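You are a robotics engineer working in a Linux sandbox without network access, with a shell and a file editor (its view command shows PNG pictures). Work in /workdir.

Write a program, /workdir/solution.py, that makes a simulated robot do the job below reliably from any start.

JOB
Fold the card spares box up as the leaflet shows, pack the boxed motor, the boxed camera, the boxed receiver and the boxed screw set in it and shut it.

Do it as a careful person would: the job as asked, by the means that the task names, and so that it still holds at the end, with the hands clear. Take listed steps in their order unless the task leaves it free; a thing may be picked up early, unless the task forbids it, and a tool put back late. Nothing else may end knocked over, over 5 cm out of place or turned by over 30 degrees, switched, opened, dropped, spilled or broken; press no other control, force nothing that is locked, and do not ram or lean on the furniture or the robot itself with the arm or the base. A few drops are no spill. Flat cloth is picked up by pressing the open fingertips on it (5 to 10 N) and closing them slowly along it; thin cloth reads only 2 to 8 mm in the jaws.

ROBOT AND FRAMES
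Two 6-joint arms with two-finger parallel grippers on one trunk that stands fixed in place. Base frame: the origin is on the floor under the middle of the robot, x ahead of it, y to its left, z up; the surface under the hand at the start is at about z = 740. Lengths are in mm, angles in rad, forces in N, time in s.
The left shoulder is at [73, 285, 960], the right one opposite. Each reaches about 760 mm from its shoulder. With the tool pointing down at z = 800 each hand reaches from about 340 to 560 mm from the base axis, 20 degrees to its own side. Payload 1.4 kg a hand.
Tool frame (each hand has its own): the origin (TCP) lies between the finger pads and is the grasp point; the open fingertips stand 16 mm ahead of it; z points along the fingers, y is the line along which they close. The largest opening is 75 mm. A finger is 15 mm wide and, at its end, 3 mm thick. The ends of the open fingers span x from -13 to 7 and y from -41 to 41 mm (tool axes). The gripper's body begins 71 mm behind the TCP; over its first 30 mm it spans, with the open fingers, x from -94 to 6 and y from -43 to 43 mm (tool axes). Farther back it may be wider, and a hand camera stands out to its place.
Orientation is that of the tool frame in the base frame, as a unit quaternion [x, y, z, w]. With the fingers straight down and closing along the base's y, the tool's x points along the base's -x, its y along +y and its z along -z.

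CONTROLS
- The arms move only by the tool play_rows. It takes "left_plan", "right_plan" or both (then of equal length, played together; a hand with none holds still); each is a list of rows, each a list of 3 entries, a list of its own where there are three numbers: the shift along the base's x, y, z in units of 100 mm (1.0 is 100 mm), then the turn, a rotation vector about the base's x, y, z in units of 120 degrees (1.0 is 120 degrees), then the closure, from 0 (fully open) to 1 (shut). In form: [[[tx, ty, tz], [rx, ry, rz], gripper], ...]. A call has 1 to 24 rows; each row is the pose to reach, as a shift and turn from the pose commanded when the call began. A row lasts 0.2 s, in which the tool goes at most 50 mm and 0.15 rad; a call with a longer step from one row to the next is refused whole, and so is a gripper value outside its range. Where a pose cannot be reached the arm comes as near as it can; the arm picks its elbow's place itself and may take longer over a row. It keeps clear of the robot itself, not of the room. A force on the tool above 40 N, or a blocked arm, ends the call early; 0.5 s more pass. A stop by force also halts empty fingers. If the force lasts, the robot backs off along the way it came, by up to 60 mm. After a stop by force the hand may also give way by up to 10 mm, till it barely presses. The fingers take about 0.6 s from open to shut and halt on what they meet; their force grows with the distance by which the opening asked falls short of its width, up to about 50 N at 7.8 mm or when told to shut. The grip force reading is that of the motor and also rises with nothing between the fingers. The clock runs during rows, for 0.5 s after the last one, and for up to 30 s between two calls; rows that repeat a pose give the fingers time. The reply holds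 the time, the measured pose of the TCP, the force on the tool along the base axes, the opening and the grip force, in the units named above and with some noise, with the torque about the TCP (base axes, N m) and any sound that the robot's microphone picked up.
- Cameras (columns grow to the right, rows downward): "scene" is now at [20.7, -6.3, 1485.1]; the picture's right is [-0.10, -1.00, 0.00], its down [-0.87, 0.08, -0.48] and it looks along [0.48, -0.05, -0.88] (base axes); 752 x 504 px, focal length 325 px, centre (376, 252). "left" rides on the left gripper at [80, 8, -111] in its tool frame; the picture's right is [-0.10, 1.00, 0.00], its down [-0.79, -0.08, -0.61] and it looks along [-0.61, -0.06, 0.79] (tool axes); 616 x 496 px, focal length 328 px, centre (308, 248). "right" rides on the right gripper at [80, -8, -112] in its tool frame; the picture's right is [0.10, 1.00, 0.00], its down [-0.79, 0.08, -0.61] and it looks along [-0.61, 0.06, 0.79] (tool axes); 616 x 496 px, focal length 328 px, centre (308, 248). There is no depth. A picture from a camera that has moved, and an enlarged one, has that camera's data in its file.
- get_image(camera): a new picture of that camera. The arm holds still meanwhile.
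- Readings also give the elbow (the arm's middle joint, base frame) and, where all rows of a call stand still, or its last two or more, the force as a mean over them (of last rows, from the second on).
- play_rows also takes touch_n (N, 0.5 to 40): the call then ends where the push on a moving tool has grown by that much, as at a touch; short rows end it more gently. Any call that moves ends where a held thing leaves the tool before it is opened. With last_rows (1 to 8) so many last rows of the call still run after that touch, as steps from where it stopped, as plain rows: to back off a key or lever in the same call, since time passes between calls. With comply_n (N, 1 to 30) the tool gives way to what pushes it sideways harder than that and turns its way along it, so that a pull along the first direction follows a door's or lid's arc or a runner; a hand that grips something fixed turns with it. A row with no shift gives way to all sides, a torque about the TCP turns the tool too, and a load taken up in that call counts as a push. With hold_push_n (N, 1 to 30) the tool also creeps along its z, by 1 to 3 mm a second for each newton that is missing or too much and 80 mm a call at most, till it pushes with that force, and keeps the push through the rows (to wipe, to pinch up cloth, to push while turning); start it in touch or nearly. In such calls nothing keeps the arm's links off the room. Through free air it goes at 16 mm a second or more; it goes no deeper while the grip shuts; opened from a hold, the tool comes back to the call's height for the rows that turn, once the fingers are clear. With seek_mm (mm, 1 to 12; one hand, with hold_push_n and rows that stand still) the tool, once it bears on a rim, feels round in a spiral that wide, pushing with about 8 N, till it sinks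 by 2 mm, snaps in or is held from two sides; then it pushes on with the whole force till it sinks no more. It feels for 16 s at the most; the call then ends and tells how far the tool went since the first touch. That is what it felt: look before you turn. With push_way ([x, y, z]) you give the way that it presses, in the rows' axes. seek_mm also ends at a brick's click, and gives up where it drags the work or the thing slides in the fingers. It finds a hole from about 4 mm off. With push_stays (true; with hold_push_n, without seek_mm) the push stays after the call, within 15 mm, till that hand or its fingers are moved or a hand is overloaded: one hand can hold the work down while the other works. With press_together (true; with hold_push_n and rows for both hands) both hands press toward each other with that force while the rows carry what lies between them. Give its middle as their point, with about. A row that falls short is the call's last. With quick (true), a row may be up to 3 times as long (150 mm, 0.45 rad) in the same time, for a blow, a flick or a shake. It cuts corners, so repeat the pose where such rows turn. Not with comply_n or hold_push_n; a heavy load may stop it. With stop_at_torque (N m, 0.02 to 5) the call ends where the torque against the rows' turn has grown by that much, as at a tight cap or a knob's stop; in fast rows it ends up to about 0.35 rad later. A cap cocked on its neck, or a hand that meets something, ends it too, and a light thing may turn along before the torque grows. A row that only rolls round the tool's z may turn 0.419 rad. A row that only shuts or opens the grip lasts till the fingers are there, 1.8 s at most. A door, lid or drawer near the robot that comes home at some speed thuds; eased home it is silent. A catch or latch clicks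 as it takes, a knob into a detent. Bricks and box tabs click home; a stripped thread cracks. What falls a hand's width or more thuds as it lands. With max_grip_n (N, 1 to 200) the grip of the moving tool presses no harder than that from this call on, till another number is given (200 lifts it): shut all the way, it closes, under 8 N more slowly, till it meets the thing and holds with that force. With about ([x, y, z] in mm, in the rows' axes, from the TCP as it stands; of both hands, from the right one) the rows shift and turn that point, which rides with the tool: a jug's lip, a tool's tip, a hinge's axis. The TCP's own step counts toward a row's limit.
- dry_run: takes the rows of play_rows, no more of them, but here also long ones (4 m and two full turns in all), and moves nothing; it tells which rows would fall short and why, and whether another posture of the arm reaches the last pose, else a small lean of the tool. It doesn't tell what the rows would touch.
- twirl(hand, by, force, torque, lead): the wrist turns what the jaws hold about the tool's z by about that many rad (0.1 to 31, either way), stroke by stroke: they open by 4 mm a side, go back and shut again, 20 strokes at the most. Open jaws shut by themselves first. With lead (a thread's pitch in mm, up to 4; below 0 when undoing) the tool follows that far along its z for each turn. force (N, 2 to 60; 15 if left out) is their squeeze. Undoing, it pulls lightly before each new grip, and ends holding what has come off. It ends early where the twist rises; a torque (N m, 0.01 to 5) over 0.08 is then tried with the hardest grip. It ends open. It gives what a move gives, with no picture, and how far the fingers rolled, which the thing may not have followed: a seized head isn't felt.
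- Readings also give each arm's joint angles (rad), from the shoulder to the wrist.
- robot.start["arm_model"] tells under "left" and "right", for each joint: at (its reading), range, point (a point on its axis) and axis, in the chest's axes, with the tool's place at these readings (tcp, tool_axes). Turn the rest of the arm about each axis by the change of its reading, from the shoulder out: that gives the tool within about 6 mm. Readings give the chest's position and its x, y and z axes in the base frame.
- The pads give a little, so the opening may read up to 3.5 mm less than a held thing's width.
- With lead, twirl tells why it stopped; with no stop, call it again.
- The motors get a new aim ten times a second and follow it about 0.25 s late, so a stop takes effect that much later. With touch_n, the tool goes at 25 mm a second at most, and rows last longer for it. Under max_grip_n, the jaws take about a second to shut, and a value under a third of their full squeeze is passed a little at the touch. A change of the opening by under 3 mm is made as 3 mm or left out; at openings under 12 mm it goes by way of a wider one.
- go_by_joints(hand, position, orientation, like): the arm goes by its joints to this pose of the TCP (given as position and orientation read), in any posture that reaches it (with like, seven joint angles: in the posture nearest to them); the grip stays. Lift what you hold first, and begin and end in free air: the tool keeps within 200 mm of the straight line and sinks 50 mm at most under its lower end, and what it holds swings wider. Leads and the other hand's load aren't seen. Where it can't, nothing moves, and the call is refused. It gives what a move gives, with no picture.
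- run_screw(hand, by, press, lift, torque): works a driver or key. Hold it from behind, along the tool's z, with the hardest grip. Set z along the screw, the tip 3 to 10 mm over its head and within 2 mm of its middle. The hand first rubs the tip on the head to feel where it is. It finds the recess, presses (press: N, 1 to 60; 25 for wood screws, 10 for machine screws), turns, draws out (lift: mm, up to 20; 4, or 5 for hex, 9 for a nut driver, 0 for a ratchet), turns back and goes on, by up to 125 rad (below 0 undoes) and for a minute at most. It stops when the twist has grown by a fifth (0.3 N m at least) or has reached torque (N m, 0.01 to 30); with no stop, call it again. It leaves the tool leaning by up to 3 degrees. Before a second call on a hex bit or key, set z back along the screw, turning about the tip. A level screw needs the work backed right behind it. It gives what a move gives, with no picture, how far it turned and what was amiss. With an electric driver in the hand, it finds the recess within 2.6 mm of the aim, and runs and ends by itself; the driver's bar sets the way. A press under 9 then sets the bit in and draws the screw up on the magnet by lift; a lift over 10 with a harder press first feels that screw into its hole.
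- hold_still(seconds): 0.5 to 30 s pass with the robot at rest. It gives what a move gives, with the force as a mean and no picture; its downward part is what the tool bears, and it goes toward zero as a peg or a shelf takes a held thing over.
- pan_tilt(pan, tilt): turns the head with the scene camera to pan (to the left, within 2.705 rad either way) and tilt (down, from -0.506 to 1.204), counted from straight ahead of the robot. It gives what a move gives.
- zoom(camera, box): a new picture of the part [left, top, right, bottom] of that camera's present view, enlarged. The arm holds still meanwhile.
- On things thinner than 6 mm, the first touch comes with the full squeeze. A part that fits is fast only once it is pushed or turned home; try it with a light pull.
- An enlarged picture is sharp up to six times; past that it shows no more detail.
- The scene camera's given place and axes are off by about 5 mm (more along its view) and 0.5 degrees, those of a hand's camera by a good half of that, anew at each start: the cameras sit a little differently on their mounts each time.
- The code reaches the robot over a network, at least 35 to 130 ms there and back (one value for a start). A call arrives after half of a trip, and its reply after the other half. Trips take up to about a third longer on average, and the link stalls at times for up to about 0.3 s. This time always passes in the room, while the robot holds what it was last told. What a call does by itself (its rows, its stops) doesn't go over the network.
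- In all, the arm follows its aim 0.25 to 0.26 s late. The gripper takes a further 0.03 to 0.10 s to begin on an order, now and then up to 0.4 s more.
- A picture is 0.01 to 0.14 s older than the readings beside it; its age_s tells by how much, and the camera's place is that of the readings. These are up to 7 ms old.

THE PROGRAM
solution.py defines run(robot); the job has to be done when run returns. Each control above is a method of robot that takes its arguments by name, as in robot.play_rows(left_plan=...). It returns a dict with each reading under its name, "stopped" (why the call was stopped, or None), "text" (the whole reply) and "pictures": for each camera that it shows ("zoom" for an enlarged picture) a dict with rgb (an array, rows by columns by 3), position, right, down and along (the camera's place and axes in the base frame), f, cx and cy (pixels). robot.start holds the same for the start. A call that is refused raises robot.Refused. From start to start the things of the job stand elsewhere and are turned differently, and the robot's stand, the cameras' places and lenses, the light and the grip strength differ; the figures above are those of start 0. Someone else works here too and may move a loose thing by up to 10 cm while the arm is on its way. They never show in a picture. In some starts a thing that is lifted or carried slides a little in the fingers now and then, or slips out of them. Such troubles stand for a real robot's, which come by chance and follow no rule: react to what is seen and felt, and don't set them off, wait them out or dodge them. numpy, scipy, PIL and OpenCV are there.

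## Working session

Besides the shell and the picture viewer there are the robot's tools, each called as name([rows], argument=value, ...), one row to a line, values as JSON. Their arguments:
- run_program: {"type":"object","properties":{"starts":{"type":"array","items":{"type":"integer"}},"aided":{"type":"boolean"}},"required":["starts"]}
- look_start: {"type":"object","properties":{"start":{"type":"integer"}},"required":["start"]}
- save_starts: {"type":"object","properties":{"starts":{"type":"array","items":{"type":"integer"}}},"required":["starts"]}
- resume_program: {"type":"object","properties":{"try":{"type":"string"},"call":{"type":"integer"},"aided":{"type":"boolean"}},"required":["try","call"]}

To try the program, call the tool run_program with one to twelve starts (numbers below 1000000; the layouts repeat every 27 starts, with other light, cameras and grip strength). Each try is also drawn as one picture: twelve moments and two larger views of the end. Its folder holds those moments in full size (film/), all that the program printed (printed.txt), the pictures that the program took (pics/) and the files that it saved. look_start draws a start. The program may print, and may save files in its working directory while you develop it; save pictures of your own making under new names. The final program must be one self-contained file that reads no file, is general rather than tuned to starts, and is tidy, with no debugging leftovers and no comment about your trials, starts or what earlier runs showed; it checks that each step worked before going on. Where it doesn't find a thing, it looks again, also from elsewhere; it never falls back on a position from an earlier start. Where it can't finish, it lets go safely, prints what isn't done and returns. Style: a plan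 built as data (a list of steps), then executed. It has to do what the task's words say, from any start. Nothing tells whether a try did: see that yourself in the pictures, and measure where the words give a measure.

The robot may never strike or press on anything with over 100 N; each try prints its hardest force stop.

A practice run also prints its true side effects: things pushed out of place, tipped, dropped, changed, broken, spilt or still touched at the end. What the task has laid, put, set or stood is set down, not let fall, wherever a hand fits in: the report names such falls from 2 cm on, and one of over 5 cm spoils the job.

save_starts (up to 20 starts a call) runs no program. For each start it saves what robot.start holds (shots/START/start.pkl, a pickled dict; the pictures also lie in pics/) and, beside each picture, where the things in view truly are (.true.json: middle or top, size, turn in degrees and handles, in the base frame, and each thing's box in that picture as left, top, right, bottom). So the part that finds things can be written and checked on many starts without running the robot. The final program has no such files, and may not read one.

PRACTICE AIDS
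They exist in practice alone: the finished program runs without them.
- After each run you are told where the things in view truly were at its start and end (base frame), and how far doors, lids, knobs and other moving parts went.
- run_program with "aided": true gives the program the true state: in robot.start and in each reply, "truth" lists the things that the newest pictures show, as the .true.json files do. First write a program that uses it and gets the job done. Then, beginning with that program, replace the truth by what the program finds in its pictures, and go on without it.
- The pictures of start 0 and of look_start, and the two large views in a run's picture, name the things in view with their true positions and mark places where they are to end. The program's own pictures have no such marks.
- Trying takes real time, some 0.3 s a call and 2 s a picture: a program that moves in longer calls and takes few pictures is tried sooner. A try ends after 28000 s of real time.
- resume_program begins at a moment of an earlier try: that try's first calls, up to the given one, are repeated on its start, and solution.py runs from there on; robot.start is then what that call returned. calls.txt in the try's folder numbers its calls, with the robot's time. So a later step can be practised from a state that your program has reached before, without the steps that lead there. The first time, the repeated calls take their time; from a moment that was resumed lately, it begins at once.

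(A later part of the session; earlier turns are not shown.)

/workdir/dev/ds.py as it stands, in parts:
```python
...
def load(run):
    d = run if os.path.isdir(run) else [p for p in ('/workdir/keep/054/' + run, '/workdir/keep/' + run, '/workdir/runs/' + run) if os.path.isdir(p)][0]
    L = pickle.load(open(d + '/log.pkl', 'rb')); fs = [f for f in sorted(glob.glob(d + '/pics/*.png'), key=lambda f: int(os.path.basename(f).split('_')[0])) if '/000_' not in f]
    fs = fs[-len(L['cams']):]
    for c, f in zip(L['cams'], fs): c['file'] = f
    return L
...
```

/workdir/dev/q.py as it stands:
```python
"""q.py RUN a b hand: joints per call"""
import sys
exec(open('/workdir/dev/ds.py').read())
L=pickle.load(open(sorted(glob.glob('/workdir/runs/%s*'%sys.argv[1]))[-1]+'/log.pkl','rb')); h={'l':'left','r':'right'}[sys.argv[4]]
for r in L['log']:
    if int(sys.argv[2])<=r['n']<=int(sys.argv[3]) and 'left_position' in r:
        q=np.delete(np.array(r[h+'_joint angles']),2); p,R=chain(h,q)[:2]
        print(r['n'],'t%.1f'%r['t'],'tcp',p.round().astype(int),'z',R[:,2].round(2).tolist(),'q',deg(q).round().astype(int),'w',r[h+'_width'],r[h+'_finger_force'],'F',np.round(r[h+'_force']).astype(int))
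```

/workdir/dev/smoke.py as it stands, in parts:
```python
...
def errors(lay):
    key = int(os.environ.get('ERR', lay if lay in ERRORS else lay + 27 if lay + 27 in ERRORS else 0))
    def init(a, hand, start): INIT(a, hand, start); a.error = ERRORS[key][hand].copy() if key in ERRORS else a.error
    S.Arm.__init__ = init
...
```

```bash
cd /workdir; for d in runs/071_*; do cp -r $d keep/ 2>/dev/null; done; ls keep | grep 071; du -sh keep; df -h /workdir | tail -1; dev/oo 071_start31 | tail -30
```

```text
071_start18
071_start19
071_start2
071_start20
071_start23
071_start28
071_start31
071_start37
071_start39
071_start52
071_start8
071_start9
src_071
4.0G	keep
/dev/vda        252G   14G   68G  17% /
22 LOOK 419,198,-7 m0.80 err -0,-0,0.0 F=-0 top=-0 in=0 B=-0 lid=0 tk=0 L=0 lfe=-0 lbe=0 lw=0 R=0 rfe=-0 rbe=0 rw=-1
right misfit [1.4 1.9 1. 1. 1.1 1.3 0.8 1.4]
41 LOOK 419,198,-7 m0.80 err -0,-0,0.0 
43 LOOK 419,198,-7 m0.80 err -0,-0,0.0 
M lay the blank straight 0
span 286.89
51 LOOK 399,171,-8 m0.81 err 0,-0,0.1 
M fold the left side up 0
79 LOOK 400,209,0 m0.95 err 2,1,-0.2 F=0(-6!) B=4 L=84 lfe=-10 lbe=-10 R=20 
M fold the right side up 0
95 LOOK 383,149,-8 m0.98 err 0,-0,-0.4 R=83 rfe=-11 rbe=-12 
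M fold the left front ear in 0
108 LOOK 381,149,-8 m0.96 err -0,-0,0.0 L=77 lfe=73 
M fold the right front ear in 0
 # 116 right hand out of reach, row 4 (row 4: the arm would meet the robot's body; short by 6.0 mm and 0.0 rad)
 # 117 right hand out of reach, row 1 (row 1: the arm would meet the robot's body; short by 15.0 mm and 0.0 rad)
 # 118 right hand out of reach, row 1 (row 1: the arm would meet the robot's body; short by 4.0 mm and 0.0 rad)
126 LOOK 381,149,-8 m0.94 err -0,-1,-0.1 R=87 rfe=4 
M fold the right front ear in 1
 # 134 right hand out of reach, row 4 (row 4: the arm would meet the robot's body; short by 9.0 mm and 0.0 rad)
 # 135 right hand out of reach, row 1 (row 1: the arm would meet the robot's body; short by 14.0 mm and 0.0 rad)
 # 136 right hand out of reach, row 1 (row 1: the arm would meet the robot's body; short by 5.0 mm and 0.0 rad)
144 LOOK 381,149,-8 m0.94 err -1,-1,0.1 rw=2
M fold the right front ear in 2
 # 152 right hand out of reach, row 4 (row 4: the arm would meet the robot's body; short by 8.0 mm and 0.0 rad)
 # 153 right hand out of reach, row 1 (row 1: the arm would meet the robot's body; short by 15.0 mm and 0.0 rad)
 # 154 right hand out of reach, row 1 (row 1: the arm would meet the robot's body; short by 5.0 mm and 0.0 rad)
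162 LOOK 381,148,-8 m0.93 err -1,-0,0.1 
LEFT ['fold the right front ear in']
M end
```

```bash
cd /workdir; cat src/20_arm.py
```

```text
# ---------------------------------------------------------------- arms

HANDS = ("left", "right")
SIDE = {"left": 1.0, "right": -1.0}
OTHER = {"left": "right", "right": "left"}
JOINT_LOW = vec(-2.583, -1.536, 0.42, -1.536, 0.035, -2.059)
JOINT_HIGH = vec(3.019, 2.059, 3.054, 1.536, 3.107, 2.059)
TOOL_AT_ZERO = np.array([[0.0, 0, 1], [0, 1, 0], [-1, 0, 0]])
WRIST_TO_TCP = vec(44, 0, 166.3)
TCP_TO_TIP = vec(0, 0, 16)
FULL_OPENING = 75.0
JOINT_GIVE = 1e-3 / vec(80, 80, 80, 12, 12, 10)
MOST_GIVE = 122.0
WRIST_FLEX = vec(0, 0, 0, 0.11, 0.11, 0)
ELBOW_ALONE = vec(0, -0.49, 1, -0.51, 0, 0)
NO_PUSH = np.zeros(3)
BODY_FRONT, BODY_ROOM = 147.0, 43.0
HAND_BULK = np.array([(10, 45, -71), (10, -45, -71), (-85, 40, -71), (-85, -40, -71), (100, 0, -115)])
BALL = np.array([unit(np.subtract(corner, 1)) for corner in np.ndindex(3, 3, 3)])


def chain(hand, q):
    """TCP position and orientation, and each joint's point and axis."""
    s = -SIDE[hand]
    base = vec(60, 300 * SIDE[hand], 960)
    R0 = rz(s * q[0])
    R1 = R0 @ ry(q[1])
    R2 = R1 @ ry(q[2] - np.pi / 2)
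    R3 = R2 @ ry(q[3])
    R4 = R3 @ rz(-s * (q[4] - np.pi / 2))
    R = R4 @ rx(s * q[5]) @ TOOL_AT_ZERO
    shoulder = base + 20 * R0[:, 0]
    elbow = shoulder + 264 * R1[:, 2]
    forearm = elbow + R2 @ vec(245, 0, 60)
    wrist = forearm + 74 * R3[:, 0]
    points = np.array([base, shoulder, elbow, forearm, wrist, wrist])
    axes = np.array([s * Z, R0[:, 1], R0[:, 1], R0[:, 1], -s * R3[:, 2], s * R4[:, 0]])
    return wrist + R @ WRIST_TO_TCP, R, points, axes


def inverse(hand, p, R):
    """Joint angles for a TCP pose; beyond reach the elbow comes out straight."""
    s = -SIDE[hand]
    w = p - R @ WRIST_TO_TCP - vec(60, 300 * SIDE[hand], 960)
    yaw = np.arctan2(w[1], w[0])
    M = rz(-yaw) @ R @ TOOL_AT_ZERO.T
    pitch, swing = np.arctan2(-M[2, 0], M[0, 0]), np.arcsin(np.clip(M[1, 0], -1, 1))
    M = rz(-swing) @ ry(-pitch) @ M
    out, up = np.hypot(w[0], w[1]) - 20 - 74 * np.cos(pitch), w[2] + 74 * np.sin(pitch)
    a, b, d = 264.0, np.hypot(245, 60), np.hypot(out, up)
    q1 = np.arctan2(out, up) - np.arccos(np.clip((a * a + d * d - b * b) / (2 * a * d), -1, 1))
    q2 = np.pi - np.arccos(np.clip((a * a + b * b - d * d) / (2 * a * b), -1, 1)) + np.arctan2(60, 245)
    return vec(s * yaw, q1, q2, pitch - q1 - q2 + np.pi / 2, np.pi / 2 - s * swing,
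               s * np.arctan2(M[2, 1], M[1, 1]))


def slack(q):
    """How far the nearest joint is from its end, in rad."""
    return float(np.minimum(q - JOINT_LOW, JOINT_HIGH - q).min())


class Arm:
    """One arm: where its fingertips truly are, and how its joints trail their aim.

    error holds joint offsets (6), base turn (3) and shift (3), camera turn (3)
    and shift (3), and the wrist's droop under its own weight.
    """

    ERROR_MEAN = np.r_[np.zeros(18), rad(0.55)]
    ERROR_SPREAD = np.r_[rad([0.2, 0.5, 0.6, 5, 3, 3]), rad([0.7, 0.7, 1.0]), 25, 15, 6,
                         rad([0.3] * 3), 2.5, 2.5, 3, rad(0.15)]

    def __init__(self, hand, start):
        self.hand = hand
        self.base = vec(60, 300 * SIDE[hand], 900)
        self.error = self.ERROR_MEAN.copy()
        self.read(start)
        p, R = chain(hand, self.q)[:2]
        self.aim = (p, R)
        self.goal, self.strained, self.push = self.q.copy(), self.q.copy(), NO_PUSH
        self.opening = float(start[hand + "_width"])
        self.way, self.astray = np.zeros(6), False
        self.band = rad([0.35, 1.6, 0.85, 0.9, 0.9, 0.9])
        self.bias = np.zeros(6)
        lens = Camera.of(start["pictures"][hand])
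        self.mount = (R.T @ (lens.p - p), R.T @ lens.R)

    def read(self, reply):
        q = np.delete(np.array(reply[self.hand + "_joint angles"], float), 2)
        p, _, points, axes = chain(self.hand, q)
        jacobian = np.cross(axes, p - points).T
        miss = np.array(reply[self.hand + "_position"]) - p
        self.q = q + jacobian.T @ np.linalg.solve(jacobian @ jacobian.T + 1e4 * np.eye(3), miss)
        self.width, self.grip = float(reply[self.hand + "_width"]), float(reply[self.hand + "_finger_force"])
        self.force = np.array(reply[self.hand + "_force"], float)

    def offsets(self, q, error):
        _, R, points, axes = chain(self.hand, q)
        hand_mass = points[4] + 59 * R[:, 2]
        link_mass = (points[3] + points[4]) / 2
        droop = np.zeros(6)
        droop[3] = np.cross(hand_mass - points[3] + 0.45 * (link_mass - points[3]), -Z) @ axes[3]
        droop[4] = np.cross(hand_mass - points[4], -Z) @ axes[4]
        return error[:6] + error[18] * 0.00981 * droop

    def pose(self, q=None, error=None):
        """True pose of the point midway between the fingertips."""
        q = self.q + WRIST_FLEX * (self.q - self.strained) if q is None else q
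        error = self.error if error is None else error
        p, R = chain(self.hand, q + self.offsets(q, error))[:2]
        lean = expm(error[6:9])
        return self.base + lean @ (p + R @ TCP_TO_TIP - self.base) + error[9:12], lean @ R

    def joints(self, tip, R):
        """Joint readings at which the fingertips truly have this pose."""
        lean = expm(self.error[6:9]).T
        p = self.base + lean @ (tip - R @ TCP_TO_TIP - self.error[9:12] - self.base)
        q = inverse(self.hand, p, lean @ R)
        return q - self.offsets(q, self.error)

    def body_gap(self, tip, R):
        """How far ahead of the robot's own body the hand is at this pose, as the robot reckons it."""
        p, R = chain(self.hand, self.joints(tip, R))[:2]
        return (p + HAND_BULK @ R.T)[:, 0].min() - BODY_FRONT

    def lens(self, q=None, error=None):
        """True pose of the hand camera."""
        error = self.error if error is None else error
        tip, R = self.pose(q, error)
        return tip + R @ (self.mount[0] + error[15:18] - TCP_TO_TIP), R @ expm(error[12:15]) @ self.mount[1]

    def hulls(self):
        """Clouds of points whose hulls cover the hand and the links."""
        tip, R = self.pose()
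        _, _, points, axes = chain(self.hand, self.q + self.offsets(self.q, self.error))
        points = self.base + (points - self.base) @ expm(self.error[6:9]).T + self.error[9:12]
        shoulder, elbow, forearm, wrist = points[1:5]
        jaws = [(x, y * min(46, self.width / 2 + 4 + 0.26 * z), -z) for z, flare in ((0, 7), (54, 58), (72, 95), (112, 95))
                for x in (-flare, 8) for y in (-1, 1)]
        bulge = 62 * unit(np.cross(forearm - elbow, axes[1]))
        rods = [(tip + R @ vec(-44, 0, -100), wrist, 42), (tip + R @ vec(0, 0, -133), tip + R @ vec(85, 0, -131), 22),
                (wrist, wrist + 64 * SIDE[self.hand] * axes[4], 44), (wrist, forearm, 48), (forearm, elbow + bulge, 46),
                (elbow, shoulder, 58)]
        return [tip + np.array(jaws) @ R.T] + [np.r_[a + radius * BALL, b + radius * BALL] for a, b, radius in rods]

    def lead(self, q, push):
        """The aim that draws the joints to q against their friction, the fingertips pushing with that force."""
        q = q + max(0.0, JOINT_LOW[2] + 0.06 - q[2]) * ELBOW_ALONE
        self.goal, self.push = q, push
        p, R, points, axes = chain(self.hand, q)
        levers = np.cross(axes, p + R @ TCP_TO_TIP - points)
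        give = JOINT_GIVE * (1 + WRIST_FLEX) * (levers @ push)
        q = q + give * MOST_GIVE / max(MOST_GIVE, norm(give @ levers))
        self.way = np.clip(self.way + (q - self.strained) / rad(0.12), -1, 1)
        self.strained = q
        aim = np.clip(q + self.way * self.band + self.bias, JOINT_LOW - 0.05 * np.eye(6)[2] + 0.02, JOINT_HIGH - 0.02)
        return chain(self.hand, aim)[:2]

    def row(self, p, R, opening):
        """The row that takes the aim to this pose."""
        return [((p - self.aim[0]) / 100).tolist(), (logm(R @ self.aim[1].T) / rad(120)).tolist(),
                float(np.clip(1 - opening / FULL_OPENING, 0, 1))]

    def halt(self):
        """A call was stopped, and the robot has taken the measured pose for its aim."""
        self.aim, self.way, self.push = chain(self.hand, self.q)[:2], np.zeros(6), NO_PUSH
        self.goal = self.strained = self.q.copy()
        self.astray = True

    def learn(self):
        """After a move through free air, adapt to what each joint fell short by."""
        short = np.clip(self.goal - self.q, -rad(1), rad(1)) * (np.abs(self.way) > 0.99)
        self.band = np.clip(self.band + 0.2 * short * self.way, rad(0.1), rad(2.5))
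        self.bias += 0.15 * short


class Rig:
    """Both arms and the cameras, in true coordinates."""

    def __init__(self, robot):
        self.robot = robot
        self.arm = {hand: Arm(hand, robot.start) for hand in HANDS}
        self.scene = Camera.of(robot.start["pictures"]["scene"])
        self.heard = []

    def note(self, reply):
        for arm in self.arm.values():
            arm.read(reply)
        self.heard += re.findall(r"\w+", reply.get("heard") or "")
        return reply

    def send(self, rows, **options):
        """Play rows of (joint angles, opening, push) for one or both hands."""
        aims = {hand: [(*self.arm[hand].lead(q, push), opening, push) for q, opening, push in rows[hand]]
                for hand in rows}
        last = {hand: (*self.arm[hand].aim, self.arm[hand].opening, NO_PUSH) for hand in rows}
        aims = subdivide(last, aims, 49.0, 0.148)
        played, total, misses = 0, len(next(iter(aims.values()))), 0
        while played < total:
            count = min(24, total - played)
            plans = {hand + "_plan": [self.arm[hand].row(*aim[:3]) for aim in aims[hand][played:played + count]]
                     for hand in rows}
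            reply = self.note(self.robot.play_rows(**plans, **options))
            short = re.search(r"(\w+) hand out of reach.*?row (\d+)", reply["text"])
            played += int(short.group(2)) if short else count
            for hand in rows:
                *self.arm[hand].aim, self.arm[hand].opening = aims[hand][played - 1][:3]
            if short:
                self.arm[short.group(1)].astray, misses = True, misses + 1
            if reply["stopped"] or misses > 8:
                for arm in self.arm.values():
                    arm.halt()
                raise Stopped(reply["stopped"] or "a pose was out of reach")

    def wait(self, seconds):
        self.note(self.robot.hold_still(seconds=seconds))

    def recover_aim(self, hand):
        """Rows count from the robot's aim; where that is in doubt, set it outright."""
        arm = self.arm[hand]
        try:
            self.note(self.robot.go_by_joints(hand=hand, position=arm.aim[0].tolist(), like=np.insert(arm.q, 2, 0).tolist(),
                                              orientation=Rotation.from_matrix(arm.aim[1]).as_quat().tolist()))
            arm.astray = False
        except self.robot.Refused:
            pass

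    def goal(self, hand):
        arm = self.arm[hand]
        return (*arm.pose(arm.goal), arm.opening, arm.push)

    def move(self, paths, speed=150.0, rest=0, **options):
        """Lead the fingertips through (point, orientation, opening, push); None keeps the value before."""
        dense = subdivide({hand: self.goal(hand) for hand in paths}, paths, speed * 0.2, min(0.11, speed / 500))
        rows = {hand: [(self.arm[hand].joints(p, R), *more) for p, R, *more in dense[hand]] for hand in paths}
        self.send({hand: r + r[-1:] * rest for hand, r in rows.items()}, **options)

    def travel(self, goals, speed=200.0):
        """Go straight to poses in free air, turning each wrist the way its joints allow."""
        paths = {}
        for hand, (p, R, opening, *_) in goals.items():
            arm = self.arm[hand]
            p0, q0, q1 = self.goal(hand)[0], arm.goal, arm.joints(p, R)
            way = [(p0 + t * (p - p0), arm.pose(q0 + t * (q1 - q0))[1]) for t in (0.2, 0.4, 0.6, 0.8, 0.94, 0.985, 1)]
            gaps = [min(BODY_ROOM, arm.body_gap(*pose)) for pose in (self.goal(hand)[:2], *way)]
            paths[hand] = [(spot + max(0, min(gaps[0], gaps[-1]) - gap) * X, turn, opening) for (spot, turn), gap in zip(way, gaps[1:])]
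        self.move(paths, speed)
        for hand, (p, *_) in goals.items():
            if not self.arm[hand].astray:
                self.arm[hand].learn()
            elif p[2] > TABLE + 150:
                self.recover_aim(hand)

    def look(self, hand):
        """A picture of a hand camera, with that camera's true pose."""
        picture = self.robot.get_image(camera=hand)["pictures"][hand]
        return Camera.of(picture).placed(*self.arm[hand].lens())

    def turn_head(self, pan):
        self.note(self.robot.pan_tilt(pan=pan, tilt=1.08))
        self.scene = Camera.of(self.robot.get_image(camera="scene")["pictures"]["scene"])

    def overview(self, points):
        """An enlarged picture of the scene camera that holds these points."""
        height, width = self.scene.rgb.shape[:2]
        pixels = self.scene.project(np.reshape(points, (-1, 3)))
        size = vec(width, height)
        half = size * min(0.5, max(np.max(np.ptp(pixels, axis=0) / size) / 2, 1 / 12))
        middle = np.clip((pixels.min(0) + pixels.max(0)) / 2, half, size - half)
        box = [int(round(v)) for v in np.r_[middle - half, middle + half]]
        picture = self.robot.zoom(camera="scene", box=box)["pictures"]["zoom"]
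        return Camera.of(picture).placed(self.scene.p, self.scene.R)


def subdivide(start, paths, shift, turn):
    """Fill in equally long lists of poses so that no step exceeds shift and turn."""
    dense = {hand: [] for hand in paths}
    for poses in zip(*paths.values()):
        end = {hand: tuple(old if new is None else new for new, old in zip((*pose, NO_PUSH), start[hand]))
               for hand, pose in zip(paths, poses)}
        steps = {hand: (end[hand][0] - start[hand][0], logm(end[hand][1] @ start[hand][1].T),
                        end[hand][3] - start[hand][3]) for hand in paths}
        count = max(1, *(int(np.ceil(max(norm(d) / shift, norm(w) / turn, norm(f) / shift)))
                         for d, w, f in steps.values()))
        for hand, (d, w, f) in steps.items():
            p, R, opening, push = start[hand]
            dense[hand] += [(p + t * d, expm(t * w) @ R, opening + t * (end[hand][2] - opening), push + t * f)
                            for t in np.arange(1, count + 1) / count]
        start = end
    return dense
```

```bash
cd /workdir; grep -n "^def \|^[A-Z_]* = " src/50_fold.py; sed -n '/^def fold_ear/,/^def set_back/p' src/50_fold.py; python3 dev/q.py 071_start31 114 120 r
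```

```text
5:SAFE_HEIGHT = TABLE + 120
6:FINGER_EDGE = 6.0
9:def contact(point, R, offset, opening, push=NO_PUSH):
14:def lifted(pose, height):
18:def drawn_back(pose, distance):
22:def pushing(pose, push):
26:def reaching_lean(arm, point):
31:def standing(arm, point, side=None, lean=0.0, camera=None):
43:def overhead(arm, pose, height):
51:def approach(rig, goals, height=SAFE_HEIGHT):
58:def press_down(rig, poses, force):
64:def let_up(rig, hands, height=30.0):
69:def check_grip(rig, hand, thing, least=1.0, most=6.0):
74:def hold_pose(box, hand, u, v, lean=22.0, turn=0.0):
81:def turned_about(pose, pivot, turn):
88:SIDE_GRIPS = {"right side": (0, 22, 33, 1), "left side": (20, 20, -28, -1)}
91:def lay_blank(work):
123:def prise_sides(work):
173:def swing(work, hand, panel, grip, angles, down=3.0):
179:def take_hold(work, hand, panel, grip, angle, opening=30.0):
188:def scoop(work, hand, panel, grip, width, slope=40.0):
210:def withdraw(rig, hand, poses, speed=80):
220:def let_go(work, hand, opening=30.0, distance=50.0):
227:def way_to(box, middle, heading):
232:def nearness(box, middle, heading):
237:def fold_side(work, panel, place):
254:def carry_by_side(work, panel, grip, place):
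261:def set_back(work, place):
274:def leading_spot(R, normal, depth, opening=0.0):
284:def fold_ear(work, hand, end):
314:def rolled(box, front, top, inner):
318:def raise_front(work):
360:def straighten_sides(work):
379:def roll_front(work):
def fold_ear(work, hand, end):
    rig, box, s = work.rig, work.box, SIDE[hand]
    panel = "%s %s ear" % (hand, end)
    spot = box.at(106, -50 * s, CARD) if end == "back" else box.at(25, -40 * s, CARD)
    holder = standing(rig.arm[OTHER[hand]], spot, box.R @ (-s * Y), 24)
    press_down(rig, {OTHER[hand]: contact(spot, holder, (0, 0, 0), 0.0)}, 10 if end == "back" else 14)
    facing = 1.0 if panel == "left front ear" else -1.0

    def pose(angle, force, gap=0.0):
        middle, out, axis, normal = box.folded(panel, angle).crease(panel)
        camera = facing * box.folded(panel, min(angle + 30 * (facing > 0), 100)).crease(panel)[1]
        side = box.R @ vec(np.interp(angle, (10, 70), (0.85, 0.15)) if end == "front" else 0.15, s, 0)
        if facing > 0:
            side = -box.folded(panel, min(angle, 120)).crease(panel)[3] * vec(1, 1, 0)
        R = standing(rig.arm[hand], middle + 40 * out, side, 25, camera)
        height = np.interp(angle, (0, 50, 100), (9, 14, 28))
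        lead = R @ leading_spot(R, normal, 42 - height) @ normal
        tip = middle + np.interp(angle, (60, 110), (43, 39)) * out - (CARD / 2 + gap + lead) * normal
        return tip + axis * (TABLE + height - tip[2]) / axis[2], R, 0.0, force * normal

    start = min(box.folds[panel] - 3, 60)
    approach(rig, {hand: pose(start, 0, 10)[:3]})
    rig.move({hand: [pose(a, 0.8 + a / 150) for a in np.linspace(start, 50, 5)]}, 40)
    rig.move({hand: [pose(a, 0.8 + a / 150) for a in np.linspace(50, 145, 9)]}, 60, rest=3)
    work.see(panel)
    rig.move({hand: [pose(a, f, gap) for a, f, gap in ((120, 1.5, 0), (95, 0.5, 0), (70, 0, 6))]}, 80)
    let_up(rig, HANDS, 60)
    work.box = work.box.folded(panel, 80)


def rolled(box, front, top, inner):
    return box.folded("front wall", front).folded("wall top", top).folded("inner wall", inner)


def raise_front(work):
    """Tip the box by its right side, put a finger under the front flap, and push the flap up and over."""
    rig, box = work.rig, work.box
    grip, angle = (15, 26, 10, 1), box.folds["right side"]

    def pin(folds, spot, depth, lean, push):
        R = box.R @ rx(-rad(lean)) @ frame(-Z, -Y)
        point = rolled(box, *folds).at(*spot, 0, "inner wall")
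        edge = (FINGER_EDGE * np.cos(rad(min(sum(folds), 90))), (3 + 0.12 * depth) * min(1, sum(folds) / 45), -depth)
        return contact(point, R, edge * vec(1, np.sign(R[:, 1] @ box.R[:, 0]), 1), 0.0, box.R @ vec(*push))

    take_hold(work, "right", "right side", grip, angle)
    held = rig.goal("right")
    rig.move({"right": [turned_about(held, box.at(270, 0, 0), box.R[:, 1] * rad(8))]}, 40)
    under = pin((11, 4, 4), (-155, 83), 14, 38, (0, 0, 0))
    approach(rig, {"left": (under[0] + box.R @ vec(0, 45, 8), *under[1:])})
    rig.move({"left": [lifted(under, 8), under]}, 40)
    work.see("under")
    rig.move({"right": [turned_about(held, box.at(270, 0, 0), box.R[:, 1] * rad(2))]}, 30)
    let_go(work, "right")
    box = box.moved(box.middle - box.R[:2, :2] @ vec(4, 6), box.heading)
    work.see("rests")
    hold = hold_pose(box, "right", 10, -25, 27, 10)
    approach(rig, {"right": lifted(hold, 30)})
    rig.move({"right": [lifted(hold, 12)] + [pushing(hold, -20 * share * Z) for share in np.linspace(0, 1, 8)],
              "left": [under] + [pushing(under, box.R @ vec(0, -4, 2) * share) for share in np.linspace(0.3, 1, 8)]}, 30)
    work.see("held")
    rig.move({"left": [pin((20, 8, 8), (-155, 92.5), 18, 38, (1.5, -4, 5)),
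                       pin((35, 10, 10), (-158, 92.5), 24, 38, (3.5, -3, 4))]}, 40)
    work.see("35")
    rig.move({"left": [pin((50, 10, 10), (-162, 92.5), 26, 38, (5, -1.5, 2.5)),
                       pin((70, 10, 10), (-162, 72), 0, 35, (5.5, 0, 0))]}, 40)
    work.see("70")
    rig.move({"left": [pin((88, 15, 15), (-162, 70), 0, 30, (8, 0, -3)),
                       pin((90, 30, 30), (-162, 70), 0, 25, (7, 0, -9))]}, 40, rest=3)
    work.see("over")
    rig.move({"left": [pin((75, 35, 35), (-162, 70), 0, 25, (3, 0, -5)), pin((45, 20, 20), (-162, 70), 0, 25, (0, 0, 0)),
                       pin((30, 20, 20), (-175, 80), 0, 25, (0, 0, 0))]}, 60)
    let_up(rig, HANDS, 60)
    work.box = rolled(box, 50, 1, 1)


def straighten_sides(work):
    """Push both sides upright from outside."""
    rig, box = work.rig, work.box

    def finger(hand, angle, force):
        s, panel = SIDE[hand], hand + " side"
        point = box.folded(panel, angle).at(-10, 130 * s, 0, panel)
        R = standing(rig.arm[hand], point, box.R @ (s * Y), 30)
        normal = box.folded(panel, angle).crease(panel)[3]
        return contact(point, R, leading_spot(R, normal, 10), 0.0, force * normal)

    approach(rig, {hand: finger(hand, 55, 0)[:3] for hand in HANDS})
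    rig.move({hand: [finger(hand, 80, 1), finger(hand, 95, 3)] for hand in HANDS}, 25, rest=12)
    work.see("upright")
    rig.move({hand: [finger(hand, 62, 0)] for hand in HANDS}, 30)
    let_up(rig, HANDS, 60)
    work.box = box.folded("left side", 85).folded("right side", 85)


def roll_front(work):
    """Push the inner wall over with one finger, squeeze it against the front wall, and press its tabs into the slots."""
    rig, box = work.rig, work.box

    def finger(folds, opening, push, gap=0.0):
        total = sum(folds)
        R = box.R @ ry(rad(np.interp(total, (55, 100), (7, -4)))) @ rx(-rad(33)) @ frame(-Z, Y)
        far = np.sign(R[:, 1] @ box.R[:, 0])
        edge = np.interp(total, (60, 90), (1, 0))
        spot = (FINGER_EDGE, far * (opening / 2 + np.interp(total, (60, 90, 170, 190), (4.5, 3, 3, 0))), -13 * edge)
        point = rolled(box, *folds).at(-163 - 9.4 * edge, 25, -gap, "inner wall")
        return contact(point, R, spot, opening, box.R @ vec(push[0], 0, push[1]))

    def clamp(u, lean, opening, down, twist=0.0):
        return box.at(u, 24, 17), box.R @ ry(rad(lean)) @ rx(-rad(33)) @ frame(-Z, Y), opening, box.R @ vec(-twist, 0, -down)

    start = [box.folds[panel] for panel in ("front wall", "wall top", "inner wall")]
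    if start[1] + start[2] < 70:
        path = [finger(start, 4, (0, 0), 12), finger(start, 4, (0, 0)), finger((70, 2, 1), 24, (1, 0)), finger((88, 5, 3), 50, (2.5, 0)),
                finger((91, 14, 8), 50, (6, -2)), finger((91, 35, 9), 50, (4.2, -4.2)), finger((90, 55, 12), 50, (2.4, -5.6)),
                finger((90, 70, 20), 50, (0.5, -7)), finger((90, 78, 35), 48, (-1, -6.5)), finger((90, 82, 50), 37, (-1, -5.5))]
    else:
        path = [lifted(clamp(-80, 0, 75.0, 0), 11), lifted(clamp(-60, 0, 75.0, 0), 19),
                pushing(lifted(clamp(-41, 0, 75.0, 0), 28), 3 * box.R[:, 0]), pushing(lifted(clamp(-56, -2, 44.0, 0), 30), 3 * box.R[:, 0]),
                finger((90, 62, 58), 44, (1, -3)), finger((90, 75, 60), 37, (-1, -5.5))]
    holder = {"right": hold_pose(box, "right", 45, -50, 30, 5)}
    rig.heard.clear()
    press_down(rig, holder, 20)
    approach(rig, {"left": path[0][:3]})
    rig.move({"left": path[1:4]}, 40, rest=1)
    work.see("113")
    rig.move({"left": path[4:] + [finger((90, 82, 65), 29, (-1, -4.5))]}, 25, rest=2)
    work.see("237")
    rig.move({"left": [clamp(-68, -2, 31.0, 1)]}, 25)
    rig.move({"left": [clamp(-68, -2, 0.0, 0)]}, rest=3)
    check_grip(rig, "left", "rolled wall", 7.0, 26.0)
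    for _ in range(3):
        work.see("shut")
        rig.move({"left": [clamp(-75, -2, 0.0, 0), clamp(-75, -14, 0.0, -2, -3)]}, 25, rest=2)
        work.see("back")
        rig.move({"left": [clamp(-75, -2, 0.0, 0)]}, 25, rest=1)
        work.see("again")
        let_up(rig, ["right"], 60)
        park(rig, ["right"])
        rig.move({"left": [clamp(-75, 1, 0.0, 8, 2), clamp(-75, 7, 0.0, 13, 6), clamp(-75, 14, 0.0, 16, 9)]}, 20, rest=3)
        work.see("leant")
        rig.move({"left": [clamp(-75, 12, 0.0, 8, 5), clamp(-75, 9, 0.0, 2, 1)]}, 60)
        if "click" in rig.heard:
            break
        rig.move({"left": [clamp(-75, -2, 0.0, 1)]}, 30)
        press_down(rig, holder, 20)
    locked = "click" in rig.heard
    if locked:
        work.finished.add("click")
    free = lifted(clamp(-75, 8, 36.0, 0), 5) if locked else clamp(-75, -2, FULL_OPENING, 0)
    withdraw(rig, "left", [(*free[:2], 0.0), free, free, free, drawn_back(free, 50 if locked else 75)])
    work.box = rolled(box, 90, 80, 100) if locked else rolled(box, 50, 54, 58)
    let_up(rig, ["right"], 0 if locked else 60)
114 t304.6 tcp [253 -44 905] z [-0.05, 0.42, -0.91] q [ 51   0 123  39  72 -72] w 0.0 39.5 F [-1 -3  0]
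115 t306.6 tcp [246  34 884] z [-0.2, 0.42, -0.88] q [  57   13  115   37   67 -100] w 0.0 39.2 F [-1 -2  0]
116 t308.1 tcp [242  33 798] z [-0.21, 0.41, -0.89] q [  57   23  123   19   67 -100] w 0.0 38.5 F [1 1 1]
117 t308.9 tcp [244  37 799] z [-0.2, 0.42, -0.88] q [ 57  23 123  18  67 -99] w 0.0 38.9 F [ 1 -1  1]
118 t309.7 tcp [244  37 799] z [-0.2, 0.42, -0.88] q [ 57  23 123  18  67 -99] w 0.0 38.7 F [1 0 1]
119 t310.6 tcp [244  37 799] z [-0.2, 0.42, -0.88] q [ 57  23 123  18  67 -99] w 0.0 38.8 F [ 0 -2  1]
120 t314.2 tcp [246  88 804] z [-0.11, 0.45, -0.88] q [ 62  31 108  19  72 -56] w 0.0 39.1 F [-4 -5  2]
```

```bash
cd /workdir; sed -n 1,122p src/50_fold.py; sed -n '/^def way_to/,/^def fold_ear/p' src/50_fold.py; cat dev/smoke.py | head -75
```

```text
# ---------------------------------------------------------------- basic moves

SAFE_HEIGHT = TABLE + 120
FINGER_EDGE = 6.0


def contact(point, R, offset, opening, push=NO_PUSH):
    """The pose that brings the spot at offset (tool axes, from between the fingertips) to point."""
    return point - R @ np.array(offset, float), R, opening, np.array(push, float)


def lifted(pose, height):
    return pose[0] + height * Z, pose[1], pose[2]


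def drawn_back(pose, distance):
    return pose[0] - distance * pose[1][:, 2], pose[1], pose[2]


def pushing(pose, push):
    return pose[0], pose[1], pose[2], np.array(push, float)


def reaching_lean(arm, point):
    """By how many degrees a hand has to lean toward its shoulder to reach so far."""
    return float(np.clip((norm((arm.base + arm.error[9:12] - point)[:2]) - 433) / 5.2, 0, 45))


def standing(arm, point, side=None, lean=0.0, camera=None):
    """Fingers down, the hand leaning by lean degrees toward side, and toward its shoulder as far as the reach asks.

    The camera faces the shoulder, or as nearly the given way as the wrist allows.
    """
    home = (arm.base - point) * vec(1, 1, 0)
    slope = np.tan(rad(lean)) * unit(home if side is None else side)
    slope = slope + unit(home) * max(0.0, np.tan(rad(reaching_lean(arm, point))) - slope @ unit(home))
    turn = 0.0 if camera is None else np.arctan2(np.cross(home, camera)[2], home @ camera)
    return frame(-Z - slope, rz(np.clip(turn, -rad(98), rad(98))) @ home)


def overhead(arm, pose, height):
    """The pose raised to that height, and as much nearer to the shoulder as keeps the elbow bent."""
    point, R, opening = lifted(pose, max(0.0, height - pose[0][2]))
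    home = unit((arm.base - point) * vec(1, 1, 0))
    pull = next((pull for pull in range(0, 30, 3) if arm.joints(point + pull * home, R)[2] > rad(42)), 30)
    return point + pull * home, R, opening


def approach(rig, goals, height=SAFE_HEIGHT):
    """Go up, across, and down to poses in free air."""
    rig.move({hand: [overhead(rig.arm[hand], rig.goal(hand), height)] for hand in goals}, 120)
    rig.travel({hand: overhead(rig.arm[hand], pose, height) for hand, pose in goals.items()})
    rig.travel(goals)


def press_down(rig, poses, force):
    approach(rig, {hand: lifted(pose, 20) for hand, pose in poses.items()})
    rig.move({hand: [pose] + [pushing(lifted(pose, -3), -share * force * Z) for share in np.linspace(0, 1, 8)]
              for hand, pose in poses.items()}, 30)


def let_up(rig, hands, height=30.0):
    poses = {hand: rig.goal(hand) for hand in hands}
    rig.move({hand: [pose[:3], drawn_back(lifted(pose, height / 2), height / 2)] for hand, pose in poses.items()}, 50)


def check_grip(rig, hand, thing, least=1.0, most=6.0):
    if not least <= rig.arm[hand].width <= most:
        raise Failed("the %s hand did not get hold of the %s" % (hand, thing))


def hold_pose(box, hand, u, v, lean=22.0, turn=0.0):
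    """Both open fingertips on the card, one behind the other, the hand leaning to its own side."""
    s = SIDE[hand]
    R = box.R @ rz(s * rad(turn)) @ rx(-s * rad(lean)) @ frame(-Z, s * Y)
    return contact(box.at(u, v, CARD), R, (FINGER_EDGE, 0, 0), FULL_OPENING)


def turned_about(pose, pivot, turn):
    return pivot + expm(turn) @ (pose[0] - pivot), expm(turn) @ pose[1], *pose[2:]


# ---------------------------------------------------------------- folding

# A grip is a place along the crease, the distance from it, the hand's skew and the side that it faces.
SIDE_GRIPS = {"right side": (0, 22, 33, 1), "left side": (20, 20, -28, -1)}


def lay_blank(work):
    """Take the flat blank between two fingertips, by its side edges, and slide it to its place."""
    rig, way = work.rig, way_to(work.box, *work.place("flat"))

    def merit(u):
        spot = way[0].at(u, -142, 0)
        return min(work.tray.gap(spot), 32) - 0.1 * abs(spot[0] - 400)

    along = max(range(-60, 61, 15), key=merit)

    def fingers(*stages):
        """Each stage is the blank's place, the tips' gap to its edges, their height, their squeeze and their press."""
        paths = {}
        for hand, s in SIDE.items():
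            lean = 1.3 * max(reaching_lean(rig.arm[hand], box.at(along, 150 * s, 0)) for box in way)
            R = ry(-rad(lean)) @ rx(s * rad(4)) @ frame(-Z, -X)
            paths[hand] = [contact(box.at(along, s * (145 + gap), height), box.R @ R, (FINGER_EDGE * min(1, lean / 5), 0, 0), 0.0,
                                   box.R @ vec(0, -s * squeeze, -down)) for box, gap, height, squeeze, down in stages]
        return paths

    approach(rig, {hand: poses[0][:3] for hand, poses in fingers((way[0], 10, 15, 0, 0)).items()})
    rig.move(fingers((way[0], 10, -2, 0, 0), (way[0], 10, -2, 0, 2.5), (way[0], 0, -2, 1.5, 3.5), (way[0], 0, -2, 5, 3.5)), 25, rest=1)
    work.see("edges")
    dbg("span", norm(rig.arm["left"].pose()[0] - rig.arm["right"].pose()[0]))
    if norm(rig.arm["left"].pose()[0] - rig.arm["right"].pose()[0]) < 280:
        raise Failed("the fingertips did not catch the blank's edges")
    rig.move(fingers(*[(box, 0, 3, 5, 0) for box in way]), 45, rest=2)
    work.see("there")
    rig.move(fingers((way[-1], 0, 0, 4, 0.5), (way[-1], 0, 0, 0, 0.5), (way[-1], 5, 2, 0, 0), (way[-1], 6, 45, 0, 0)), 40)
    work.box = way[-1]


def way_to(box, middle, heading):
    return [box.moved(box.middle + t * (middle - box.middle), box.heading + t * (heading - box.heading))
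            for t in np.linspace(0, 1, 5)]


def nearness(box, middle, heading):
    """By how much the box is nearer to a place than it has to be."""
    return 16 - max(norm(box.middle - middle), 2.7 * abs(deg(box.heading - heading)))


def fold_side(work, panel, place):
    """Card springs back by nearly half, so bend the side far over, twice; then carry the box on by it."""
    angle, grip = work.box.folds[panel], SIDE_GRIPS[panel]
    if panel == "left side" and min(angle, work.box.folds["right side"]) < 10:
        prise_sides(work)
    elif angle < 40:
        grip = scoop(work, "left", panel, grip, 45.6)
    else:
        take_hold(work, "left", panel, grip, angle)
        work.box = work.box.folded(panel, angle)
    for angles in ((work.box.folds[panel], 147), (147, 100, 147)):
        swing(work, "left", panel, grip, angles)
        work.rig.wait(10)
    swing(work, "left", panel, grip, (147, 85), 1.0)
    carry_by_side(work, panel, grip, place)


def carry_by_side(work, panel, grip, place):
    way = way_to(work.box.folded(panel, 85), *work.place(place))
    work.rig.move({"left": [(*box.pinch(panel, *grip), 0.0) for box in way]}, 50, rest=1)
    work.box = way[-1]
    let_go(work, "left", 36.0)


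def set_back(work, place):
    """Carry the box back by whichever side the left hand gets at best."""
    arm, way = work.rig.arm["left"], way_to(work.box, *work.place(place))

    def ease(panel):
        poses = [box.pinch(panel, *SIDE_GRIPS[panel]) for box in way]
        return min(min(arm.body_gap(*pose) - BODY_ROOM, 200 * (slack(arm.joints(*pose)) - 0.1), 0) for pose in poses)

    panel = max(SIDE_GRIPS, key=ease)
    take_hold(work, "left", panel, SIDE_GRIPS[panel], work.box.folds[panel])
    carry_by_side(work, panel, SIDE_GRIPS[panel], place)


def leading_spot(R, normal, depth, opening=0.0):
    """The spot of the fingers, up to depth from their tips, that meets a face first which they push along normal."""
    corners = np.array([(x, y * (opening / 2 + 3 + 0.12 * z), -z) for z in (0, depth) for x in (6, -6 - 0.93 * z)
                        for y in (-1, 1)], float)
    lead = corners @ R.T @ normal
    weight = np.exp((lead - lead.max()) / 2.5)
    spot = weight @ corners / weight.sum()
    return spot + R.T @ normal * (lead.max() - spot @ R.T @ normal)


def fold_ear(work, hand, end):
"""kinematic smoke test of solution.py: exceptions, joint limits, hand-hand / plate clearances"""
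import sys, os, pickle, json, numpy as np
sys.path.insert(0, '/workdir'); os.chdir('/tmp')
import solution as S
def spheres(h, q, o):
    p, R, pts, _ = S.chain(h, q); L = []
    for z in (0, 15, 30, 45, 60, 72, 85):
        for x in np.linspace(np.interp(z, (0, 54, 72), (-6, -57, -94)), 6, 2 + z // 15):
            for k in (-1, 1): L.append((x, k * min(45, o / 2 + 3 + .12 * z + .0016 * z * z), -z, 0))
    L += [(x, y, z, 0) for x in (-94, -68, -42, -16, 10) for y in (-45, -22, 0, 22, 45) for z in (-87, -110)]
    L += [(-44, 0, z, 29) for z in (-125, -150)] + [(85, 8 * S.SIDE[h], -131, 17), (20, 0, -135, 6), (50, 0, -131, 6)]
    L = np.array(L, float); W = np.c_[p + (L[:, :3] + [0, 0, 16]) @ R.T, L[:, 3]]
    return np.r_[W, links(h, q)]
def links(h, q):
    p, R, pts, ax = S.chain(h, q); sh, el, fa, wr = pts[1:5]; f = S.unit(fa - el)
    R2 = np.column_stack([f, ax[1], np.cross(f, ax[1])]) @ S.ry(np.arctan2(60, 245))
    L = [(wr, 42), (wr + 64 * S.SIDE[h] * ax[4], 42), (fa, 46)] + [(el + R2 @ S.vec(x, 0, 60), r) for x, r in ((180, 36), (120, 36), (65, 40), (10, 45))] + [(sh + t * (el - sh), r) for t, r in ((1, 56), (.75, 52), (.5, 42))]
    return np.array([[*a, r] for a, r in L])
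def real(a, q, o):
    c = spheres(a.hand, q + a.offsets(q, a.error), o); c[:, :3] = a.base + (c[:, :3] - a.base) @ S.expm(a.error[6:9]).T + a.error[9:12]; return c
LAG = float(os.environ.get('LAG', 95))
ERRORS = pickle.load(open('/workdir/dev/errors.pkl', 'rb'))
INIT = S.Arm.__init__
def errors(lay):
    key = int(os.environ.get('ERR', lay if lay in ERRORS else lay + 27 if lay + 27 in ERRORS else 0))
    def init(a, hand, start): INIT(a, hand, start); a.error = ERRORS[key][hand].copy() if key in ERRORS else a.error
    S.Arm.__init__ = init
import glob
def truth(i):
    T = {}
    for f in glob.glob('/workdir/shots/%d/pics/*.true.json' % i):
        for a in json.load(open(f))['things']: T[a['name']] = a
    return T
def boxdist(c, lo, hi):
    d = np.maximum(np.array(lo) - c[:, :3], c[:, :3] - np.array(hi)); return (np.linalg.norm(np.maximum(d, 0), axis=1) + np.minimum(d.max(1), 0) - c[:, 3]).min()
ROOM = json.load(open('/workdir/dev/room.json')) if os.path.exists('/workdir/dev/room.json') else {}
class Fake:
    class Refused(Exception): pass
    def __init__(s, lay):
        s.start = pickle.load(open('/workdir/shots/%d/start.pkl' % lay, 'rb')); s.n = 0; s.rows = s.sent = 0; s.warn = {}; s.lay = lay
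        s.T = truth(lay); s.start['truth'] = list(s.T.values()); s.tray = S.vec(*s.T['order tray']['centre'][:2]); s.room = dict(tub=list(s.tray + (95, 610)), leaf=max(695, s.tray[0] + 365), edge=s.tray[0] - 170)
        st = pickle.loads(S.zlib.decompress(S.base64.b64decode(S.STATE))) if S.STATE else None
        s.aim = {h: st['arms'][h]['aim'] if st else S.Arm(h, s.start).aim for h in S.HANDS}; s.w = {h: 0. for h in S.HANDS}; s.n = st['n'] if st else 0
        if st: s.tray = st['extra'].get('tray', S.vec(339, -173)); s.room = dict(s.room, tub=list(s.tray + (95, 610)))
        s.q = {h: S.inverse(h, *s.aim[h]) for h in S.HANDS}
        errors(lay); s.arms = {h: S.Arm(h, s.start) for h in S.HANDS}
        if st:
            for h in S.HANDS: s.arms[h].error = st['arms'][h]['error']
    def reply(s):
        r = dict(stopped=None, text='', pictures={}, t=0., heard='click')
        for h in S.HANDS:
            q = s.q[h]; r.update({h + '_joint angles': np.insert(q, 2, 0), h + '_position': S.chain(h, q)[0], h + '_width': max(2, s.w[h]), h + '_force': [0, 0, 0], h + '_torque': [0, 0, 0], h + '_finger_force': 0})
        return r
    def note(s, key, value, info=''):
        f = sys._getframe(); names = []
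        while f:
            if f.f_code.co_filename.endswith('solution.py') and f.f_code.co_name not in ('call', 'send', 'move', 'travel', 'run', 'experiment', 'early', 'late', 'execute', 'go', 'attempt'):
                names.append(f.f_code.co_name + ''.join(':' + str(f.f_locals[k]) for k in ('panel', 'place') if k in f.f_locals and f.f_code.co_name.startswith(('fold', 'raise_lid'))))
            f = f.f_back
        key = (key, names[-1])
        if os.environ.get('V'):
            f = sys._getframe(); lines = []
            while f:
                if f.f_code.co_filename.endswith('solution.py') and f.f_code.co_name not in ('call', 'send', 'move', 'travel', 'run', 'experiment', 'execute', 'go', 'attempt'): lines.append('%s:%d' % (f.f_code.co_name, f.f_lineno - f.f_code.co_firstlineno))
                f = f.f_back
            key = (key[0], '<'.join(lines[:3]))
        if key not in s.warn or value < s.warn[key][0]: s.warn[key] = (value, s.n, info)
    def packing(s):
        f = sys._getframe()
        while f:
            if f.f_code.co_name in ('pack', 'shut_lid', 'tuck_in', 'lower_lid'): return True
            f = f.f_back
    def check(s, q, tag):
        B = {h: spheres(h, q[h], s.w[h]) if tag else real(s.arms[h], q[h], s.w[h]) for h in S.HANDS}; a, b = B['left'], B['right']
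        D = np.linalg.norm(a[:, None, :3] - b[None, :, :3], axis=2) - a[:, None, 3] - b[None, :, 3]; d = D.min()
```

```bash
cd /workdir; export OMP_NUM_THREADS=1; for r in runs/070_* runs/071_*; do b=$(basename $r); dev/oo $b | awk -v b=$b '/^M /{m=$0} /^ # /{s=$0; sub(/.*\(row [0-9]+: /,"",s); gsub(/the arm would meet/,"",s); print b, m, "|", $3, substr(s,1,60)}' ; done | awk '{k=$0; sub(/\|.*/,"",k); if(k!=p) print; p=k}' | cut -c1-150; python3 - <<'P'
import pickle,sys,numpy as np
sys.path.insert(0,'.')
import solution as S
np.set_printoptions(precision=1,suppress=True,linewidth=160)
L=pickle.load(open('runs/071_start31/log.pkl','rb')); st=L['states']['fold the right front ear in 0']
e=st['arms']['right']['error']; print(np.degrees(e[:9]),e[9:12])
E=pickle.load(open('dev/errors.pkl','rb')); e=E[4]['right']; print(np.degrees(e[:9]),e[9:12])
print({k:int(v['right'][9]) for k,v in sorted(E.items())})
P
```

```text
070_start10  | left  the robot's body; short by 6.0 mm and 0.052 rad)
070_start10 M lay the blank straight 2 | right  the robot's body; short by 4.0 mm and 0.0 rad)
070_start10 M roll the inner wall over 0 | heard:  # 246 heard: click, click
070_start11 M roll the inner wall over 0 | heard:  # 205 heard: click, click
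070_start14 M roll the inner wall over 0 | heard:  # 196 heard: click, click
070_start16 M roll the inner wall over 0 | heard:  # 195 heard: click, click
070_start19 M roll the inner wall over 0 | heard:  # 195 heard: click, click
070_start19 M fold the right wing in 0 | left the arm can't take that pose from this posture; short by 0.0
070_start19 M stand the lid up again 0 | stopped  # 490 stopped in row 3 (left hand): the force on the tool p
070_start20 M roll the inner wall over 0 | heard:  # 196 heard: click, click
070_start20 M pack the boxed motor 0 | right  the robot's body; short by 7.0 mm and 0.0 rad)
070_start20 M pack the boxed motor 1 | right  the robot's body; short by 7.0 mm and 0.0 rad)
070_start20 M pack the boxed motor 2 | right  the robot's body; short by 6.0 mm and 0.0 rad)
070_start21 M roll the inner wall over 0 | heard:  # 195 heard: click, click
070_start22 M roll the inner wall over 0 | heard:  # 196 heard: click, click
070_start25 M roll the inner wall over 0 | heard:  # 199 heard: click, click
070_start9 M roll the inner wall over 0 | heard:  # 196 heard: click, click
070_start9 M pack the boxed motor 0 | right  the robot's body; short by 3.0 mm and 0.0 rad)
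070_start9 M pack the boxed camera 0 | right  the robot's body; short by 6.0 mm and 0.0 rad)
070_start9 M pack the boxed camera 1 | right  the robot's body; short by 6.0 mm and 0.0 rad)
071_start18 M roll the inner wall over 0 | heard:  # 240 heard: click, click
071_start19 M roll the inner wall over 0 | heard:  # 195 heard: click, click
071_start19 M fold the right wing in 0 | left the arm can't take that pose from this posture; short by 0.0
071_start19 M stand the lid up again 0 | stopped  # 340 stopped in row 4 (left hand): the force on the tool p
071_start2 M roll the inner wall over 0 | heard:  # 195 heard: click, click
071_start20 M roll the inner wall over 0 | heard:  # 196 heard: click, click
071_start23 M roll the inner wall over 0 | heard:  # 196 heard: click, click
071_start28 M roll the inner wall over 0 | heard:  # 196 heard: click, click
071_start31 M fold the right front ear in 0 | right  the robot's body; short by 6.0 mm and 0.0 rad)
071_start31 M fold the right front ear in 1 | right  the robot's body; short by 9.0 mm and 0.0 rad)
071_start31 M fold the right front ear in 2 | right  the robot's body; short by 8.0 mm and 0.0 rad)
071_start37  | left  the robot's body; short by 10.0 mm and 0.087 rad)
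071_start37 M lay the blank straight 1 | right  the robot's body; short by 8.0 mm and 0.017 rad)
071_start37 M roll the inner wall over 0 | heard:  # 212 heard: click, click
071_start39 M roll the inner wall over 0 | heard:  # 203 heard: click, click
071_start52 M roll the inner wall over 0 | heard:  # 199 heard: click, click
071_start8 M roll the inner wall over 0 | heard:  # 195 heard: click, click
071_start8 M pack the boxed screw set 0 | stopped  # 377 stopped in row 14 (right hand): the held thing left t
071_start9 M roll the inner wall over 0 | heard:  # 196 heard: click, click
[ 0.   1.  -0.2  3.6 -0.1 -2.5 -0.2 -1.1  0.1] [20.   7.3 -2.2]
[ 0.   0.9 -0.1  3.2 -0.1 -2.1 -0.6 -0.6  0.2] [19.5  0.   1.7]
{0: 15, 1: 4, 2: -4, 3: 4, 4: 19, 5: 9, 6: -2, 7: -8, 8: 1, 9: 24, 10: -13, 11: 12, 12: 13, 13: 9, 14: 23, 15: -9, 16: 5, 17: 6, 19: -21, 20: -1, 21: 7, 22: 18, 23: 7, 24: -19, 25: -39, 26: 14, 27: 15, 29: -4, 35: 1, 36: 21, 45: 8, 47: 7, 48: 1, 50: 2}
```

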